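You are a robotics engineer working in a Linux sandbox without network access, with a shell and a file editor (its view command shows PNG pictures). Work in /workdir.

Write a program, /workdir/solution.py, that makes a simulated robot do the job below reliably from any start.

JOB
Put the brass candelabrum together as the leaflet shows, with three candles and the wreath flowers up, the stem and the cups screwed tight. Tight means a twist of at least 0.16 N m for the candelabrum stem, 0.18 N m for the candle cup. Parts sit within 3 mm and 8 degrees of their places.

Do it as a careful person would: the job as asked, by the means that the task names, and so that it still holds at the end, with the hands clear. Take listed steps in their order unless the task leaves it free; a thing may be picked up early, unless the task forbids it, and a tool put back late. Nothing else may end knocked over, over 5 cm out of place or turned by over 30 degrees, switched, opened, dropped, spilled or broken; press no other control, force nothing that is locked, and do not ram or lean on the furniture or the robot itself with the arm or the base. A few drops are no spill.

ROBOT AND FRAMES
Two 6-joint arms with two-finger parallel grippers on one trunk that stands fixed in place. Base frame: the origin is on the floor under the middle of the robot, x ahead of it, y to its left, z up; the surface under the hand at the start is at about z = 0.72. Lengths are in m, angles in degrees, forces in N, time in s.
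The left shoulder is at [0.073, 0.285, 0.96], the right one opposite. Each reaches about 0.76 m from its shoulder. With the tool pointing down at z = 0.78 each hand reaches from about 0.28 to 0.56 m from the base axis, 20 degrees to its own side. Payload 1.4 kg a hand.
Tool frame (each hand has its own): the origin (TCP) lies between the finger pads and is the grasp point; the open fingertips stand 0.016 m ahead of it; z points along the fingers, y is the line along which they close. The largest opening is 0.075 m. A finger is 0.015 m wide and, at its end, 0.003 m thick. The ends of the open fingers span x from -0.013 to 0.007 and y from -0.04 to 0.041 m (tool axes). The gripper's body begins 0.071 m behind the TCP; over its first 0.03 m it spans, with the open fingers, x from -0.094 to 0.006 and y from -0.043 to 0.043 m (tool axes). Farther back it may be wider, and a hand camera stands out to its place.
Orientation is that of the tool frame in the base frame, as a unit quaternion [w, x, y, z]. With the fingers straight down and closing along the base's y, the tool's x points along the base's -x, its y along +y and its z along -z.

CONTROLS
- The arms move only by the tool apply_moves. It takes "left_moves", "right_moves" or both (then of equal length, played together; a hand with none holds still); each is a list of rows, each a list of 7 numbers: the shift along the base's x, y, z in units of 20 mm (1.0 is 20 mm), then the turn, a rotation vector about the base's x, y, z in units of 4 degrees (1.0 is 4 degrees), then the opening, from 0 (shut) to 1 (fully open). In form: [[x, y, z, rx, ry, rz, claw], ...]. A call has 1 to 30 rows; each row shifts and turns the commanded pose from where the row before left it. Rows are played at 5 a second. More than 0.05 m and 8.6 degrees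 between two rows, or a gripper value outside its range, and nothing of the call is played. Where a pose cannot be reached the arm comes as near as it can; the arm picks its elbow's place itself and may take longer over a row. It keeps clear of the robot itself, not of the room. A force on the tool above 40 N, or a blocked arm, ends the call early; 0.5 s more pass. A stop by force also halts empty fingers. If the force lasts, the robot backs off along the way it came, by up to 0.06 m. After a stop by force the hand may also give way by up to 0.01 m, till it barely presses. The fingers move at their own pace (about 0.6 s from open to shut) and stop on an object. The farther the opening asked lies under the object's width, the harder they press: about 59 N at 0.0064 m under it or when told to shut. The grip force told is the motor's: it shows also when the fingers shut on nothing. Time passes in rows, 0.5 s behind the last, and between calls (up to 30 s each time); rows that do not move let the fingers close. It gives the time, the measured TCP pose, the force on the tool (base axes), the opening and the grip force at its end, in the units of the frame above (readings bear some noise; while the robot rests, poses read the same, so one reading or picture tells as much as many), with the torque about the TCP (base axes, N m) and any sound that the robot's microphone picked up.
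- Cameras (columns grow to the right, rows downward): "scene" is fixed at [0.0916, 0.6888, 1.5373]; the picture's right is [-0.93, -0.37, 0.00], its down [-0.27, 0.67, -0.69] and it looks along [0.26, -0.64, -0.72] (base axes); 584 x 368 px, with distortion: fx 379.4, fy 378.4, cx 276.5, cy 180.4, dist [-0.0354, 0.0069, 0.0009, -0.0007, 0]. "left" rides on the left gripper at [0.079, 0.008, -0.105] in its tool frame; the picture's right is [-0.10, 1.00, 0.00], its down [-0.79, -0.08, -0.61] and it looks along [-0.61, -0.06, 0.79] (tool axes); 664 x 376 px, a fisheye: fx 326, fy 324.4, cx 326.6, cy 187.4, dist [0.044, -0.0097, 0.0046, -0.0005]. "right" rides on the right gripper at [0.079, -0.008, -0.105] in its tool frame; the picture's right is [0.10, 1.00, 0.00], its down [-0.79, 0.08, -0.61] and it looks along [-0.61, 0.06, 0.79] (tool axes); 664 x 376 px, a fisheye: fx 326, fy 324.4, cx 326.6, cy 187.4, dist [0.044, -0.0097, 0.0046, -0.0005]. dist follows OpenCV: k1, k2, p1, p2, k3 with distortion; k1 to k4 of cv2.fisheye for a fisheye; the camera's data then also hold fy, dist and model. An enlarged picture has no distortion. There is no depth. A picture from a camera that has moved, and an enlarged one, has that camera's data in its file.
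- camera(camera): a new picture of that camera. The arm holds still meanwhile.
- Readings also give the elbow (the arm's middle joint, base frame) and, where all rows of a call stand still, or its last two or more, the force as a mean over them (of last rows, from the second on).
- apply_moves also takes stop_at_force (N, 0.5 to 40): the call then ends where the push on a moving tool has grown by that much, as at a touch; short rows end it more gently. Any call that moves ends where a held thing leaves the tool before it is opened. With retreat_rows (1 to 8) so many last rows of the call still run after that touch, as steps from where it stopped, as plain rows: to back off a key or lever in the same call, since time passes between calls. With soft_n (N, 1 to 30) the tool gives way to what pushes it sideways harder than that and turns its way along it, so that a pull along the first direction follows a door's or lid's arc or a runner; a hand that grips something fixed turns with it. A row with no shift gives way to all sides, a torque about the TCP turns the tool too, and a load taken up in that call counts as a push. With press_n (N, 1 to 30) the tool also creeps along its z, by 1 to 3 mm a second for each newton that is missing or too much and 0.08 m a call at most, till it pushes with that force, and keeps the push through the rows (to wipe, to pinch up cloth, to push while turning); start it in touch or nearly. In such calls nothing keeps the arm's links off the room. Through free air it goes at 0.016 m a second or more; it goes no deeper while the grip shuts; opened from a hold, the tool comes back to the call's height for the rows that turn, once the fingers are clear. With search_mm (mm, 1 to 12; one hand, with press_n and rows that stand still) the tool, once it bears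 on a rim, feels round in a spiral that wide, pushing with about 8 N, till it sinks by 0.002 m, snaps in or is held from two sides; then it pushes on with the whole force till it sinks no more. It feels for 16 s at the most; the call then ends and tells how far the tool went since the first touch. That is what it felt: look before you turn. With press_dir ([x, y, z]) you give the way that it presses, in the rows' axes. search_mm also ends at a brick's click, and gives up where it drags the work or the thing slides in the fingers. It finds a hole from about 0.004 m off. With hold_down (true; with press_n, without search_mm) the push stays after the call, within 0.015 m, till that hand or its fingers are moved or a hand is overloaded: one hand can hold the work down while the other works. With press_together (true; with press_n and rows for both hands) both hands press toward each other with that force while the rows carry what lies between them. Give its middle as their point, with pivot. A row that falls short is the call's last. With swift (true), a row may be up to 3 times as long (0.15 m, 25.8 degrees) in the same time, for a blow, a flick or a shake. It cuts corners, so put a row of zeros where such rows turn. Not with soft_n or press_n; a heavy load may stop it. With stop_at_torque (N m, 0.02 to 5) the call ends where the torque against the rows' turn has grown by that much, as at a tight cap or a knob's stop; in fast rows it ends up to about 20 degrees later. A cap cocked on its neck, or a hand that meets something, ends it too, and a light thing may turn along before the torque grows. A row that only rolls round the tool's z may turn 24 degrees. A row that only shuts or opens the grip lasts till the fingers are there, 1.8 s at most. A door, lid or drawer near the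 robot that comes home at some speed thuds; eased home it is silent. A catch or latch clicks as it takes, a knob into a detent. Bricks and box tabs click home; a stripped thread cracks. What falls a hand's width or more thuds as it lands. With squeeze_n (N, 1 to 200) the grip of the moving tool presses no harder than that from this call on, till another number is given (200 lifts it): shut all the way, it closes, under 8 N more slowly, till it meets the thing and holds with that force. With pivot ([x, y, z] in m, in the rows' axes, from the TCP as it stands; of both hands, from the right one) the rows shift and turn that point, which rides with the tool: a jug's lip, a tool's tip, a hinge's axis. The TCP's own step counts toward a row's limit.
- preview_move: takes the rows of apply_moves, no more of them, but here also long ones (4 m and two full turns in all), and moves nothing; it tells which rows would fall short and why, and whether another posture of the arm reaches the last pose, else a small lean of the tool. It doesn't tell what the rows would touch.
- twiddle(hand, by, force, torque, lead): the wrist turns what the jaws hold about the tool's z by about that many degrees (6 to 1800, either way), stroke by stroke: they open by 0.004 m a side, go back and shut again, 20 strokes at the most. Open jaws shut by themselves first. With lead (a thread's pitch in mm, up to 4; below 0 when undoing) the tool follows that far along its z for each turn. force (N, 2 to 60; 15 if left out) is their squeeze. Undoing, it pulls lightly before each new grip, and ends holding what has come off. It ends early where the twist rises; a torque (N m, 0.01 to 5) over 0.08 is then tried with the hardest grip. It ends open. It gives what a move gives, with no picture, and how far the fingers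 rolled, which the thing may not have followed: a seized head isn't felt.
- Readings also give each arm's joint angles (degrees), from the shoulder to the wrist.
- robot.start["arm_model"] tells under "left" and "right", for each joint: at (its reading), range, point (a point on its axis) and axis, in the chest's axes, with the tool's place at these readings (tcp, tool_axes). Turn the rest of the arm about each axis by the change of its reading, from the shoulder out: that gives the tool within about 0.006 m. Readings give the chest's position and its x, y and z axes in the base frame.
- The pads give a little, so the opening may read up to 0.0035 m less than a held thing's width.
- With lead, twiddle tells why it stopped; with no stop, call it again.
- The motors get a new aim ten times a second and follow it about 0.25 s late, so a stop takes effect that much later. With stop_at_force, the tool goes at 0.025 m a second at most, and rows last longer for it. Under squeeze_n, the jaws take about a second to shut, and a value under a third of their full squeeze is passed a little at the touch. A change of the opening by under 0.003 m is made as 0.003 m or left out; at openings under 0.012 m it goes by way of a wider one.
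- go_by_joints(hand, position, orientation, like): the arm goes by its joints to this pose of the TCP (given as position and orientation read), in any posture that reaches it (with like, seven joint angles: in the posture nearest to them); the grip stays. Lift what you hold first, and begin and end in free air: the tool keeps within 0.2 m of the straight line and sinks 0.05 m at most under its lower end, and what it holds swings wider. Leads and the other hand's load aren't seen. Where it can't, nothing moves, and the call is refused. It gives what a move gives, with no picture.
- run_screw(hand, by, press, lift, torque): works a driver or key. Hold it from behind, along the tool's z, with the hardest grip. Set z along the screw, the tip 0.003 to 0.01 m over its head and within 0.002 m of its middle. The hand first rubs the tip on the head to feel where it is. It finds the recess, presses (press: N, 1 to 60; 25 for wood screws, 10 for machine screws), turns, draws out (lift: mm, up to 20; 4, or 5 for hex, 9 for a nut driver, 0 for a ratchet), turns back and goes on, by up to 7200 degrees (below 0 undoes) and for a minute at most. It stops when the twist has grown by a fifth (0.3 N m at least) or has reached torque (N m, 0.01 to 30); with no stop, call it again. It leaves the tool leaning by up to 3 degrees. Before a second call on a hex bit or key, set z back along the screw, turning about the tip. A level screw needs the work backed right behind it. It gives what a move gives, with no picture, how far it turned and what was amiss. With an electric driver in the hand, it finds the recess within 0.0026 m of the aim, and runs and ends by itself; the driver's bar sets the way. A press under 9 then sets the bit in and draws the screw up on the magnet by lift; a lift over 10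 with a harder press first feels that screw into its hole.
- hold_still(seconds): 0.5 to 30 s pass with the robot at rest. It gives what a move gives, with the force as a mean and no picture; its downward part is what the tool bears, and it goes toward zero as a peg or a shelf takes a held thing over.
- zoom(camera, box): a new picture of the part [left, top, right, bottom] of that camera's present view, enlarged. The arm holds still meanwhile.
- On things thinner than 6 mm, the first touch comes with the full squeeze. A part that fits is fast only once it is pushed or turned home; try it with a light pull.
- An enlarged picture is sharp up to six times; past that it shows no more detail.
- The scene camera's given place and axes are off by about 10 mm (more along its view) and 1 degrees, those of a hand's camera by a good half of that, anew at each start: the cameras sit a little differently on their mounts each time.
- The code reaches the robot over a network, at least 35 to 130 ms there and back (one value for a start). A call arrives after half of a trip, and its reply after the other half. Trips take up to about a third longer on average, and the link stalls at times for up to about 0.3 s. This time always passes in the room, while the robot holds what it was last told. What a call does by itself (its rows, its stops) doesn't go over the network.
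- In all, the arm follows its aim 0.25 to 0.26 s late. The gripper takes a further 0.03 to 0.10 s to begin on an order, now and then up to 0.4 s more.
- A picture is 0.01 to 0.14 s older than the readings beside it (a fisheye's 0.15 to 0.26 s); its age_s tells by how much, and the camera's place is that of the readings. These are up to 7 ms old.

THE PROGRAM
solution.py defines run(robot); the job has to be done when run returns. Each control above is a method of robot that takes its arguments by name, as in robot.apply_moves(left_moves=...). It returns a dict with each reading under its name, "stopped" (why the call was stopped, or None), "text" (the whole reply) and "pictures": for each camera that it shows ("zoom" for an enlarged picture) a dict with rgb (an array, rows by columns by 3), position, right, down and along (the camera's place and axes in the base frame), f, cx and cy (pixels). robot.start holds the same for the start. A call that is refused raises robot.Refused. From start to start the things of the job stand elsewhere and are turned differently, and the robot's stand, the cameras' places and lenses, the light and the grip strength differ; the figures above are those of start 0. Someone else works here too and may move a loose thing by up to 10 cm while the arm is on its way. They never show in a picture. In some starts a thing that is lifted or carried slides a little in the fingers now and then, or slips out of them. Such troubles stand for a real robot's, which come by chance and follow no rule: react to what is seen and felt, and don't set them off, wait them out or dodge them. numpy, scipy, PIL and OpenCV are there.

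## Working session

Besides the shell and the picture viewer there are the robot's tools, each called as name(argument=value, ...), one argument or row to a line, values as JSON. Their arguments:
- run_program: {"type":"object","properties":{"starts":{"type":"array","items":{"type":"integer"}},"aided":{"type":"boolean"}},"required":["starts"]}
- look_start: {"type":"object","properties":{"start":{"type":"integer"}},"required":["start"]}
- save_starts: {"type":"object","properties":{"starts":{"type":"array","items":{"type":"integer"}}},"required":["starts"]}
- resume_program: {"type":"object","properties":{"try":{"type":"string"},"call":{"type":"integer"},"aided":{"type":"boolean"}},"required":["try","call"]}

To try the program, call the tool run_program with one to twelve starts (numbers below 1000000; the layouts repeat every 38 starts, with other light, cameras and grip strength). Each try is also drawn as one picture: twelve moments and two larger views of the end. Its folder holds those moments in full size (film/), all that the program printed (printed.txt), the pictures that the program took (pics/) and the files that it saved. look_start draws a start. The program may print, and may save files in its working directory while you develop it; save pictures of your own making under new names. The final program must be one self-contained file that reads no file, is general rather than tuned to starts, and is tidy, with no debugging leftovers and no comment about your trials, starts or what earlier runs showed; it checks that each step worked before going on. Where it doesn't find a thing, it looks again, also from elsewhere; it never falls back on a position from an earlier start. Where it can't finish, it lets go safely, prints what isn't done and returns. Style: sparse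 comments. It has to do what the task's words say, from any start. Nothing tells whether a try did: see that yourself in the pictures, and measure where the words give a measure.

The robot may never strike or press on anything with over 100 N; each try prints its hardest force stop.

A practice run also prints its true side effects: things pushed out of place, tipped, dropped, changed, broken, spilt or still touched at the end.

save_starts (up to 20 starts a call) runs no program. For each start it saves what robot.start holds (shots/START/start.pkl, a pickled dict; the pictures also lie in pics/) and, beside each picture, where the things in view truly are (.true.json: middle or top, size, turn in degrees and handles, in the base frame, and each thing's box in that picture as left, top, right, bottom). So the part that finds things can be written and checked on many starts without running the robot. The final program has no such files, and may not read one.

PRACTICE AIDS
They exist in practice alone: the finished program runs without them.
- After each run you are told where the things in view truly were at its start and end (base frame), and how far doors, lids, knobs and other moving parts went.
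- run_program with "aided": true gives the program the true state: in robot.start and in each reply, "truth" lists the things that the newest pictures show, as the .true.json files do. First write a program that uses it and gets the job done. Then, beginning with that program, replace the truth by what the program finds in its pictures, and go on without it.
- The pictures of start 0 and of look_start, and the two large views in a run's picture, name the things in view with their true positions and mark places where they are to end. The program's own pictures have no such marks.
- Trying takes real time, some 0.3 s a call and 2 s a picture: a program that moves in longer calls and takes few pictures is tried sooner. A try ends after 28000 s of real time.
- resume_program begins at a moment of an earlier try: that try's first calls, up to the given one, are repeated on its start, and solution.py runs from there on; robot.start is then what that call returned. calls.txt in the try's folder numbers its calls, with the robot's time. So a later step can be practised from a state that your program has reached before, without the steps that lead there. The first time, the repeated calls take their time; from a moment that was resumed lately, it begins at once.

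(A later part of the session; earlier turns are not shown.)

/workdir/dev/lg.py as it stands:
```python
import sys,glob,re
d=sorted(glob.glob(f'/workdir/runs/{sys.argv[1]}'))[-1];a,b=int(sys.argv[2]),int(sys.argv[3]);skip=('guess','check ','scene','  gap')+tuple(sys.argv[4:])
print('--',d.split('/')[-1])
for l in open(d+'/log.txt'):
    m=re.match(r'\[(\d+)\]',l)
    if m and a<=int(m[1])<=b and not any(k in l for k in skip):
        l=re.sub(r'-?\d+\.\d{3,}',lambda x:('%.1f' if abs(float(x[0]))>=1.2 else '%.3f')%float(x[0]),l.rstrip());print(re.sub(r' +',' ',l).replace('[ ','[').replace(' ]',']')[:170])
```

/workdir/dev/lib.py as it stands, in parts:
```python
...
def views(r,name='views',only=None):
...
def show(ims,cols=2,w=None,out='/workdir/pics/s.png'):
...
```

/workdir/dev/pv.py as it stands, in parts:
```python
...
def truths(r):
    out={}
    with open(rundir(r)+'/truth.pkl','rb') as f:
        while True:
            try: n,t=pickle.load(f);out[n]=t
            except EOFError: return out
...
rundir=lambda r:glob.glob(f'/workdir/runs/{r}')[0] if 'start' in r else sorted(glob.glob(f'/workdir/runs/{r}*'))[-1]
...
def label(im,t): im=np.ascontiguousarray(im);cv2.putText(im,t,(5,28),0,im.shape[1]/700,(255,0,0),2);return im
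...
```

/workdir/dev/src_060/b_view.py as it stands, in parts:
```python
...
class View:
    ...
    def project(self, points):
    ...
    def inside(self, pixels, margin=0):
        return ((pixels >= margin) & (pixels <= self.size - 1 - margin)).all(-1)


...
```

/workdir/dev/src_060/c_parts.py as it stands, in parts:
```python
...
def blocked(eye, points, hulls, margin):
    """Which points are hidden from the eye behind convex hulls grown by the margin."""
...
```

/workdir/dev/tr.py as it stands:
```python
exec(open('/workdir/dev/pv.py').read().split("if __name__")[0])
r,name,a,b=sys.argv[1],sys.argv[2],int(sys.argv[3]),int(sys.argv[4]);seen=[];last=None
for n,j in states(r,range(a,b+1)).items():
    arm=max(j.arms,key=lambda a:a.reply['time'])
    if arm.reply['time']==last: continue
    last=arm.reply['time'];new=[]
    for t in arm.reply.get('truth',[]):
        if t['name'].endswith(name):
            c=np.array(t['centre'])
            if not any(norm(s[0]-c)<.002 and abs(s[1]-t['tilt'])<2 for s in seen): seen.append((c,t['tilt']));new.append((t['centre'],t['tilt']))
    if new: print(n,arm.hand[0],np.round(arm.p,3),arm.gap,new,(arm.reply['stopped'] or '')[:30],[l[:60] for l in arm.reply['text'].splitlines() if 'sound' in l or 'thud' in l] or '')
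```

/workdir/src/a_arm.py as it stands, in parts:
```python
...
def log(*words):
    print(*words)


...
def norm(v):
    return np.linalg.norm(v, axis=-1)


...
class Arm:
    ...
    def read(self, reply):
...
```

```bash
cd /workdir && cat > /tmp/a.py <<'E'
__name__='x';exec(open('dev/pv.py').read())
ims=[]
for s in (13,18,19,20,21,17):
    r=f'062_start{s}';import re
    L=open(rundir(r)+'/log.txt').read();k='foot' if s==17 else 'cross';n0=int(re.search(r'\[(\d+)\] DROP '+k,L)[1])
    V=views(r,only=lambda d:d['tag']=='again' and n0<d['call']<n0+75);T=truths(r)
    t=[t for n in T if n0<n<n0+70 for t in T[n] if k in t['name']][-1];print(s,t)
    c=np.array(t['centre'])
    V=sorted([v for v in V if v.inside(v.project(c),60) and not blocked(v.p,c[None],v.hands,.004)[0]],key=lambda v:norm(v.p-c))[:2]
    for v in V:
        u=v.project(c).astype(int);h=int(.12/norm(v.p-c)*326);im=np.pad(v.rgb,((h,h),(h,h),(0,0)))[u[1]:u[1]+2*h,u[0]:u[0]+2*h];ims.append(label(cv2.resize(im,(400,400)),str(s)))
show(ims,4,400)
E
python3 /tmp/a.py
```

```text
13 {'name': 'cross arm', 'centre': [0.559, 0.487, 0.784], 'yaw': 9.0, 'tilt': 16}
18 {'name': 'cross arm', 'centre': [0.478, 0.201, 0.73], 'yaw': -19.0, 'tilt': 77}
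19 {'name': 'cross arm', 'centre': [0.33, 0.243, 0.73], 'yaw': -2.0, 'tilt': 77}
20 {'name': 'cross arm', 'centre': [0.439, 0.416, 0.736], 'yaw': 18.0, 'tilt': 90}
21 {'name': 'cross arm', 'centre': [0.437, 0.439, 0.742], 'yaw': 9.0, 'tilt': 77}
17 {'name': 'candelabrum foot', 'centre': [0.52, 0.0, 0.738], 'yaw': -82.0, 'tilt': 0}
```

View /workdir/pics/s.png

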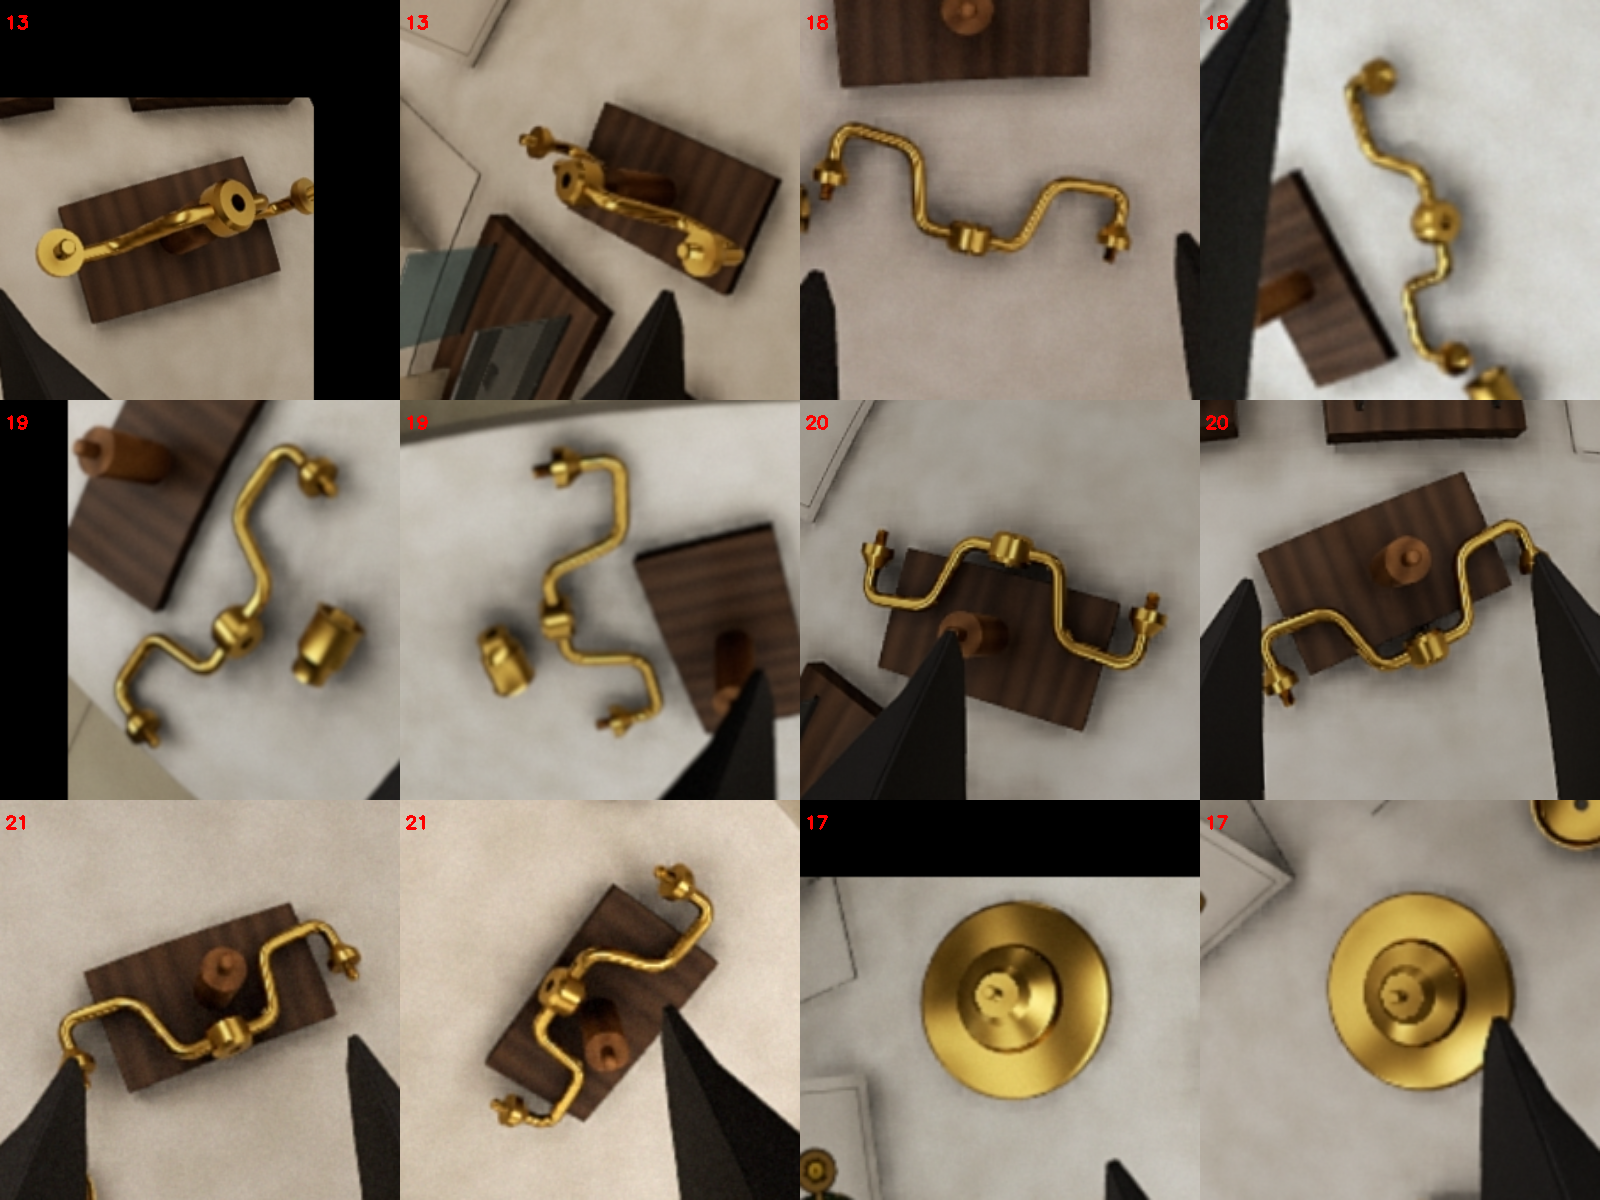

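```bash
cd /workdir && python3 dev/lg.py 062_start17 140 326 check guess scene | cut -c1-200; python3 dev/tr.py 062_start17 "candelabrum foot" 150 160 | cut -c1-200;  python3 dev/tr.py 062_start17 "candelabrum foot" 238 254 | cut -c1-200; python3 dev/t53.py 062 | grep -E "foot|Counter"; grep -h -A1 "pick foot" runs/06[012]_*/log.txt | grep -v "^--" | cut -c1-100 | tail -24
```

```text
-- 062_start17
[141] candelabrum 0.93 [-29.8 -19.7 -87.3]
[141] watch right [0.66 0.18 -0.73] 0.9
[143] poses [0.52] [(array([-0., 0., -1.]), np.float64(0.728))]
[143] watch right [-0.24 0.7 -0.68] 1.22
[146] watch right [0.13 -0.66 -0.74] 1.37
[149] poses [0.54 1.] [(array([-0.02, -0. , -1.]), np.float64(0.731)), (array([0.01, 0. , 1.]), np.float64(0.725))]
[149] refine pan 3 1.0 [-3.0 0.122 -0.473] [0.01 0. 1.]
[149] spot [0.521 -0.004 0.717] 51.0 [[0.362 -0.07 0.72]] [2.6]
[152] poses [0.96] [(array([-0. , -0.01, 1.]), np.float64(0.737))]
[152] refine foot 1 0.96 [-0.964 1.011 1.5] [-0. -0.01 1.]
[153] pick foot right [-2.2 -1.6 -1.4] tilt 20.0 [0.014 -0. 0.042]
[154] pick foot right [0.082 -0.789 -0.186] tilt 20.0 [0.014 -0. 0.042]
[158] !! setback ('foot', 0) the foot slipped out
[223] candelabrum 0.9 [7.8 -1.7 -76.2]
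[223] watch right [0.71 0.19 -0.68] 0.9
[225] poses [0.53] [(array([0., 0., -1.]), np.float64(0.728))]
[225] watch right [0.19 -0.69 -0.69] 1.27
[227] watch right [-0.17 0.67 -0.72] 1.29
[230] poses [0.53 1.] [(array([-0.02, 0. , -1.]), np.float64(0.731)), (array([0.02, 0. , 1.]), np.float64(0.725))]
[230] refine pan 3 1.0 [-3.8 -0.507 -0.424] [0.02 0. 1.]
[231] watch left [-0.03 -0.66 -0.75] 0.92
[233] poses [0.5] [(array([-0., 0., -1.]), np.float64(0.731))]
[233] watch left [0.3 0.59 -0.75] 1.29
[235] watch left [-0.7 0.1 -0.71] 1.3
[238] poses [0.36 0.64] [(array([-0.03, 0.04, -1.]), np.float64(0.735)), (array([0.01, 0.01, 1.]), np.float64(0.728))]
[238] refine pan 3 0.64 [0.314 1.152 1.188] [0.01 0.01 1.]
[238] spot [0.444 -0.027 0.719] 8.6 [[0.362 -0.07 0.72]] [2.6]
[243] poses [0.99] [(array([0., -0., 1.]), np.float64(0.738))]
[243] refine foot 1 0.99 [-0.491 1.194 0.002] [0. -0. 1.]
[244] pick foot right [-0.474 0.707 -1.4] tilt 10.0 [0.007 0. 0.043]
[254] poses [0.27] [(array([0., -0., 1.]), np.float64(0.744))]
[254] refine foot 1 0.27 [-1.6 -0.293 6.4] [0. -0. 1.]
[254] !! setback ('foot', 0) the foot is not where it was
[317] candelabrum 0.6 [-5.5 -2.4 6.9]
[317] watch right [0.67 0.14 -0.72] 0.92
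[319] poses [0.51] [(array([0., 0., -1.]), np.float64(0.728))]
[319] watch right [0.23 -0.81 -0.54] 1.24
[321] watch right [-0.24 0.67 -0.71] 1.36
[324] poses [0.55 1.] [(array([-0.02, -0.01, -1.]), np.float64(0.730)), (array([0.01, 0. , 1.]), np.float64(0.725))]
[324] refine pan 3 1.0 [-2.7 -2.1 -0.246] [0.01 0. 1.]
[324] spot [0.359 -0.069 0.727] 1.9 [[0.362 -0.07 0.72]] [2.2]
[324] == done ('foot', 0)
[324] room cup [0.443 -0.159 0.734] [0.481 -0.407 0.735]
150 r [ 0.554 -0.139  0.819] 0.0278 [([0.52, 0.0, 0.738], 0)]  
157 r [ 0.52  -0.003  0.806] 0.007 [([0.521, 0.002, 0.781], 1)]  
158 r [ 0.431 -0.029  0.839] 0.0 [([0.444, -0.023, 0.738], 0)] stopped in row 9 (right hand): 
238 l [ 0.322 -0.031  0.792] 0.0749 [([0.444, -0.023, 0.738], 0)]  
247 r [ 0.443 -0.025  0.805] 0.007 [([0.443, -0.021, 0.782], 0)]  
248 r [ 0.36  -0.071  0.796] 0.007 [([0.359, -0.068, 0.773], 1)]  
249 r [ 0.362 -0.07   0.772] 0.007 [([0.36, -0.067, 0.749], 2)]  
250 r [ 0.364 -0.067  0.768] 0.007 [([0.362, -0.064, 0.746], 8)]  
Counter({'stem': 15, 'foot': 13, 'wreath': 10, 'cup': 9, 'cross': 7, 'pan': 4})
[73] pick foot right [ 0.1316 -0.5206  1.1727] tilt 20.0 [ 0.014  -0.      0.0416]
[75]   gap 0.007 54.9
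[153] pick foot right [-2.2011 -1.5603 -1.415 ] tilt 20.0 [ 0.014  -0.      0.0416]
[154] pick foot right [ 0.0824 -0.7895 -0.1863] tilt 20.0 [ 0.014  -0.      0.0416]
[156]   gap 0.007 54.5
[244] pick foot right [-0.4741  0.7073 -1.351 ] tilt 10.0 [0.0071 0.     0.0426]
[246]   gap 0.007 54.7
[72] pick foot right [-1.8363 -1.7333 -2.7197] tilt 0.0 [-0.    -0.     0.042]
[73] pick foot right [ 0.0727 -0.7494  1.9371] tilt 0.0 [-0.    -0.     0.042]
[75]   gap 0.007 51.2
[158] pick foot right [-1.392  -0.6429  0.8416] tilt 0.0 [-0.     -0.      0.0421]
[160]   gap 0.0073 52.0
[65] pick foot right [-1.1649 -1.2769  0.2417] tilt 0.0 [0.    0.    0.042]
[67]   gap 0.007 57.4
[151] pick foot right [-0.063  -1.1251 -0.363 ] tilt 0.0 [-0.     0.     0.042]
[153]   gap 0.007 57.3
[73] pick foot right [ 0.2129 -0.6749 -0.6349] tilt 0.0 [0.    0.    0.042]
[75]   gap 0.007 56.3
[153] pick foot right [-1.7024 -1.3548 -0.4159] tilt 0.0 [0.     0.     0.0421]
[155]   gap 0.007 56.3
[64] pick foot left [-0.3561 -0.3781  0.3896] tilt 10.0 [0.0071 0.     0.0426]
[66]   gap 0.007 51.9
[135] pick foot left [-0.4658  0.2352 -0.961 ] tilt 10.0 [0.0071 0.     0.0426]
[137]   gap 0.007 52.1
```

```bash
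cd /workdir && wc -l src/*.py && cat src/a_arm.py
```

```text
   343 src/a_arm.py
   189 src/b_view.py
   306 src/c_parts.py
   205 src/d_plan.py
   233 src/e_find.py
   285 src/f_hands.py
   650 src/g_job.py
  2211 total
"""Assembles the brass candelabrum: stem, wreath, cross arm, drip pans, cups, candles."""
import collections
import contextlib
import itertools

import cv2
import numpy as np
from scipy import linalg, ndimage, optimize, sparse
from scipy.spatial import ConvexHull
from scipy.spatial.transform import Rotation

TABLE = 0.72
X, Y, Z = np.eye(3)
MM = 0.001
DEG = np.pi / 180


class Trouble(Exception):
    """A step did not work."""


class Lost(Trouble):
    """A part is not where it was thought to be."""


def log(*words):
    print(*words)


def keep(views, tag):
    pass


def unit(v):
    v = np.asarray(v, float)
    return v / (np.linalg.norm(v, axis=-1, keepdims=True) + 1e-12)


def norm(v):
    return np.linalg.norm(v, axis=-1)


def skew(v):
    m = np.zeros(np.shape(v) + (3,))
    m[..., 2, 1], m[..., 0, 2], m[..., 1, 0] = np.moveaxis(v, -1, 0)
    return m - np.swapaxes(m, -1, -2)


def turn(v):
    v = np.asarray(v, float)
    a = norm(v)[..., None, None] + 1e-12
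    k = skew(v) / a
    return np.eye(3) + np.sin(a) * k + (1 - np.cos(a)) * (k @ k)


def turn_of(m):
    return Rotation.from_matrix(m).as_rotvec()


def angle(a, b):
    return np.arccos(np.clip((unit(a) * unit(b)).sum(-1), -1, 1))


def swing(a, b):
    """The shortest turn that takes direction a to b."""
    return turn(unit(np.cross(a, b)) * angle(a, b)[..., None])


def wrap(a):
    return (a + np.pi) % (2 * np.pi) - np.pi


def heading(a):
    return np.stack([np.cos(a), np.sin(a), 0 * a], -1)


def downward(yaw, pitch=0.0, roll=0.0):
    """Fingers down with the camera facing along yaw; pitch leans the fingertips that way."""
    yaw, pitch, roll = (np.asarray(a, float)[..., None] for a in (yaw, pitch, roll))
    return turn(Z * yaw) @ turn(-Y * pitch) @ turn(X * roll) @ np.diag([-1.0, 1.0, -1.0])


# ---------------------------------------------------------------- arms

LOW = np.array([-100, -70, 28, -87, 10, -117]) * DEG
HIGH = np.array([100, 110, 165, 87, 170, 117]) * DEG
LINK_MASS = np.array([1.4, 1.0, 0.45, 0.4, 0.7])
FLEX = np.array([0.0, 0.057, 0.0, 0.34, 0.47, 0.0]) * DEG
PLAY = np.array([0.14, 0.035, 0.03, 0.02, 0.05, 0.035]) * DEG
DROOP = np.array([0.0, 0.0, 0.0, 0.12, 0.055, 0.03]) * DEG
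STIFFNESS = np.array([80, 80, 80, 10, 10, 10])
SAG = np.array([0.0, 0.015, 0.015, 0.0, 0.2, 0.0]) * DEG
LAG = np.array([0.25, 0.05, 0.0, 0.27, 0.36, 0.36]) * DEG
LAG_PER_LOAD = np.array([0.0, 0.094, 0.094, 0.12, 0.35, 0.0]) * DEG
SCATTER = 0.2 * DEG
OPENING = 0.075
MASSES = {"foot": (0.85, 0.006), "stem": (0.275, 0.04), "wreath": (0.02, 0.01), "cross": (0.25, -0.01), "pan": (0.04, 0.003),
          "cup": (0.07, 0.014), "candle": (0.04, 0.05)}
MOUNTS = {"left": ([0.07945, 0.00727, -0.10703], [-0.49623, -0.54761, 1.60189]),
          "right": ([0.0799, -0.00825, -0.10427], [-0.53334, -0.48399, 1.41573])}


class Chain:
    """Kinematics of one arm; all methods take stacks of postures."""

    def __init__(self, side):
        s = self.side = side
        self.points = np.array([[0.06, 0.3 * s, 0.96], [0.08, 0.3 * s, 0.96], [0.08, 0.3 * s, 1.224],
                                [0.02, 0.3 * s, 1.469], [-0.0195, 0.3 * s, 1.543], [0.02, 0.2647 * s, 1.543]])
        self.axes = np.array([-s * Z, Y, Y, Y, -s * X, Y])
        self.tcp = np.array([0.064, 0.1337 * s, 1.543])
        self.tool = np.array([X, s * Z, -s * Y]).T

    def frames(self, q):
        q = np.asarray(q, float)
        steps = turn(self.axes * q[..., None])
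        rot, at = np.eye(3), np.broadcast_to(self.points[0], q.shape[:-1] + (3,))
        points, axes = [], []
        for i, link in enumerate(np.diff(np.vstack([self.points, self.tcp]), axis=0)):
            rot = rot @ steps[..., i, :, :]
            points.append(at)
            axes.append(rot @ self.axes[i])
            at = at + rot @ link
        return at, rot @ self.tool, np.stack(points, -2), np.stack(axes, -2)

    def pose(self, q):
        return self.frames(q)[:2]

    def jacobian(self, q, point=None):
        p, _, points, axes = self.frames(q)
        p = p if point is None else point
        return np.swapaxes(np.concatenate([np.cross(axes, p[..., None, :] - points), axes], -1), -1, -2)

    def solve(self, p, rot):
        """Joint angles for tool poses, and how far they stay from the joints' limits (below 0: out of reach)."""
        s = self.side
        wrist = p - rot @ [0.044, 0, 0.1663] - self.points[0]
        bearing = np.arctan2(wrist[..., 1], wrist[..., 0])
        m = turn(-Z * bearing[..., None]) @ rot @ self.tool.T
        pitch = np.arctan2(-s * m[..., 0, 1], -s * m[..., 2, 1])
        r = np.hypot(wrist[..., 0], wrist[..., 1]) - 0.02 - 0.074 * np.sin(pitch)
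        z = wrist[..., 2] - 0.074 * np.cos(pitch)
        upper, fore, crook = 0.264, np.hypot(0.06, 0.245), np.arctan2(0.06, 0.245)
        elbow = np.arccos(np.clip((r * r + z * z - upper ** 2 - fore ** 2) / (2 * upper * fore), -1, 1))
        shoulder = np.arctan2(r, z) - np.arctan2(fore * np.sin(elbow), upper + fore * np.cos(elbow))
        q = np.stack([-s * bearing, shoulder, elbow + crook, wrap(pitch - shoulder - elbow - crook),
                      np.arccos(np.clip(m[..., 1, 1], -1, 1)), np.arctan2(-s * m[..., 1, 0], s * m[..., 1, 2])], -1)
        return q, np.minimum(q - LOW, HIGH - q).min(-1)

    def torque(self, q, point, force):
        """The joint torques from a force at a point given in the tool's frame."""
        p, rot, points, axes = self.frames(q)
        return (axes * np.cross((p + rot @ point)[..., None, :] - points, force)).sum(-1)

    def weight(self, q):
        """The joint torques from the arm's own weight."""
        p, rot, points, axes = self.frames(q)
        centres = [(points[..., k, :] + points[..., k + 1, :]) / 2 for k in (1, 2, 3)] + [points[..., 5, :], p + rot @ [-0.03, 0, -0.09]]
        return sum((axes * np.cross(centre[..., None, :] - points, -9.81 * mass * Z)).sum(-1) * (np.arange(6) < k + 2)
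                   for k, (centre, mass) in enumerate(zip(centres, LINK_MASS)))


def bend(torque):
    """How far the links give beyond the motors."""
    return FLEX * torque + DROOP * np.tanh(torque / 0.05)


class Arm:
    """One arm. Poses are true ones: the readings corrected by the calibration."""

    def __init__(self, robot, hand):
        self.robot, self.hand = robot, hand
        self.side = 1 if hand == "left" else -1
        self.chain = Chain(self.side)
        self.zero = np.zeros(6)
        self.eye, self.eye_rot = np.array(MOUNTS[hand][0]), turn(MOUNTS[hand][1])
        self.lens = robot.start["pictures"].get(hand) or robot.camera(camera=hand)["pictures"][hand]
        self.other = None
        self.part = self.hold = self.clamp = self.origin = None
        self.push = np.zeros(3)
        self.opening = OPENING
        self.play = np.zeros(6)
        self.motor = None
        self.read(robot.start)
        self.resync()

    def read(self, reply):
        def get(name):
            return np.array(reply[f"{self.hand}_{name}"], float)

        q = np.delete(get("joint angles"), 2) * DEG
        p, rot = self.chain.pose(q)
        told = Rotation.from_quat(np.roll(get("orientation"), -1)).as_matrix()
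        weight = np.array([1e4] * 3 + [1.7e3] * 3)
        rows = np.vstack([self.chain.jacobian(q) * weight[:, None], 2e3 * np.eye(6)])
        miss = np.r_[get("position") - p, turn_of(told @ rot.T)] * weight
        q = q + np.linalg.lstsq(rows, np.r_[miss, np.zeros(6)], rcond=None)[0]
        if self.motor is not None:
            self.play = np.clip(self.play - (q - self.motor), -PLAY, PLAY)
        self.motor = q
        self.slack = bend(self.chain.weight(q) + self.burden(q)) + self.play
        self.gap, self.force, self.torque = float(get("finger_gap")), get("contact_force"), get("torque")
        self.grip_force = float(get("grasp_force"))
        self.reply = reply
        if self.part:
            self.part.place(self.hold, *self.pose)

    def burden(self, q):
        """The joint torques from the held part's weight and from what the hand pushes on."""
        if self.hold is None:
            return self.chain.torque(q, np.zeros(3), -self.push)
        mass, height = MASSES[self.hold.kind]
        return self.chain.torque(q, self.hold.at(height), -9.81 * mass * Z) + self.chain.torque(q, self.hold.p, -self.push)

    @property
    def q(self):
        return self.motor + self.zero + self.slack

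    @property
    def pose(self):
        return self.chain.pose(self.q)

    @property
    def p(self):
        return self.pose[0]

    @property
    def rot(self):
        return self.pose[1]

    def rows(self, aims):
        p, rot = self.chain.pose(np.vstack([self.aim, aims]))
        steps = np.c_[np.diff(p, axis=0) / 0.02, turn_of(rot[1:] @ np.swapaxes(rot[:-1], 1, 2)) / (4 * DEG)]
        return [[*step, self.opening / OPENING] for step in steps.tolist()]

    def send(self, rows, **options):
        reply = self.robot.apply_moves(**{f"{self.hand}_moves": rows}, **options)
        self.read(reply)
        part = self.part
        if part and ("left the tool" in str(reply["stopped"]) or self.gap < self.clamp.width * 0.45):
            self.part = self.hold = None
            self.resync()
            raise Lost(f"the {part.kind} slipped out")
        return reply["stopped"]

    def resync(self):
        self.aim, self.doubt = self.motor.copy(), np.full(6, SCATTER ** 2)

    def follow(self, path, rest=0, free=True, push=(0, 0, 0), **options):
        """Plays true postures, leading each joint by what its friction, its load and a push at the end take.

        After a move in free air the belief about the commanded posture is corrected by where the joints landed.
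        """
        path = np.atleast_2d(path)
        before, self.push = self.burden(path), np.array(push, float)
        burden = before + (self.burden(path) - before) * np.linspace(0, 1, len(path) + 1)[1:, None]
        torque = self.chain.weight(path) + burden
        goals = path - self.zero - bend(torque)
        gives, lags = burden / STIFFNESS + SAG * (torque - burden), LAG + LAG_PER_LOAD * np.abs(torque)
        aims, at, play, way = [], self.motor, self.play, np.zeros(6)
        for goal, give, lag in zip(goals, gives, lags):
            step = goal - (at + play)
            moves = np.abs(step) > np.where(step * way > 0, 0, 0.1 * DEG)
            way = np.where(moves, np.sign(step), way)
            play = np.where(moves, -way * PLAY, play)
            at = np.where(moves, goal - play, at)
            aims.append(at - give + way * lag)
        moved = np.abs(at - self.motor) > 2 * SCATTER
        aims = self.spread(aims + aims[-1:] * rest)
        for i in range(0, len(aims), 30):
            stopped = self.send(self.rows(aims[i:i + 30]), **options)
            self.aim, self.doubt = aims[i:i + 30][-1], self.doubt + (0.07 * DEG) ** 2
            if stopped:
                self.resync()
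                return stopped
        if free:
            miss = self.motor - at
            self.doubt = np.maximum(self.doubt, miss ** 2 / 2 - 2 * SCATTER ** 2)
            gain = (moved | (np.abs(miss) > 2 * SCATTER)) * self.doubt / (self.doubt + SCATTER ** 2)
            self.aim, self.doubt = self.aim + gain * miss, self.doubt * (1 - gain)
        return None

    def spread(self, aims):
        """Splits steps that are too long for one row."""
        out, last = [], self.aim
        for aim in aims:
            (p0, p1), (r0, r1) = self.chain.pose(np.array([last, aim]))
            n = int(max(norm(p1 - p0) / 0.042, norm(turn_of(r1 @ r0.T)) / (7.5 * DEG))) + 1
            out += list(np.linspace(last, aim, n + 1)[1:])
            last = aim
        return np.array(out)

    def solve(self, p, rot):
        q, room = self.chain.solve(p, rot)
        return q, np.minimum(room, np.minimum(q - self.zero - LOW, HIGH + self.zero - q).min(-1))

    def line(self, p, rot, step=0.02, start=None):
        """Postures along a straight line to a pose, or None if the arm can't follow it."""
        p0, r0 = self.chain.pose(self.q if start is None else start)
        spin = turn_of(rot @ r0.T)
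        n = int(max(norm(p - p0) / step, norm(spin) / (step * 4))) + 1
        t = np.arange(1, n + 1)[:, None] / n
        path, room = self.solve(p0 + t * (p - p0), turn(t * spin) @ r0)
        return path if room.min() > -DEG else None

    def move(self, p, rot=None, step=0.02, **options):
        path = self.line(np.asarray(p, float), self.rot if rot is None else rot, step)
        if path is None:
            raise Trouble(f"the {self.hand} hand cannot reach {np.round(p, 3)}")
        return self.follow(path, **options)

    def sweep(self, q, start=None, pace=1.0):
        """Postures along a straight line in joint space, easing in and out."""
        q0 = self.q if start is None else start
        p, rot = self.chain.pose(np.linspace(q0, q, 9))
        far = norm(np.diff(p, axis=0)).sum() / 0.035
        wide = norm(turn_of(rot[1:] @ np.swapaxes(rot[:-1], 1, 2))).sum() / (7 * DEG)
        n = int(max(far, wide) * 1.25 / pace) + 2
        t = np.arange(1, n + 1) / n
        return q0 + np.outer(t - 0.4 * np.sin(2 * np.pi * t) / (2 * np.pi), q - q0)

    def grip(self, opening, force=None):
        self.opening = float(np.clip(opening, 0, OPENING))
        options = {} if force is None else {"squeeze_n": force}
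        return self.send([[0] * 6 + [self.opening / OPENING]] * 2, **options)

    def wait(self, rows=2):
        return self.send([[0] * 6 + [self.opening / OPENING]] * rows)

    def camera(self):
        p, rot = self.pose
        return p + rot @ self.eye, rot @ self.eye_rot

    def look(self):
        return View(self.robot.camera(camera=self.hand)["pictures"][self.hand], self)

    def zoom(self, point, radius):
        """An enlarged picture of what lies within the radius of a point."""
        lens = View(self.lens, self)
        half = np.clip(radius / norm(point - lens.p) * lens.f[0], 56, lens.size[1] / 2 - 2)
        u, v = np.clip(lens.project(point), half, lens.size - half)
        box = [int(round(k)) for k in (u - half, v - half, u + half, v + half)]
        return View(self.robot.zoom(camera=self.hand, box=box)["pictures"]["zoom"], self)
```

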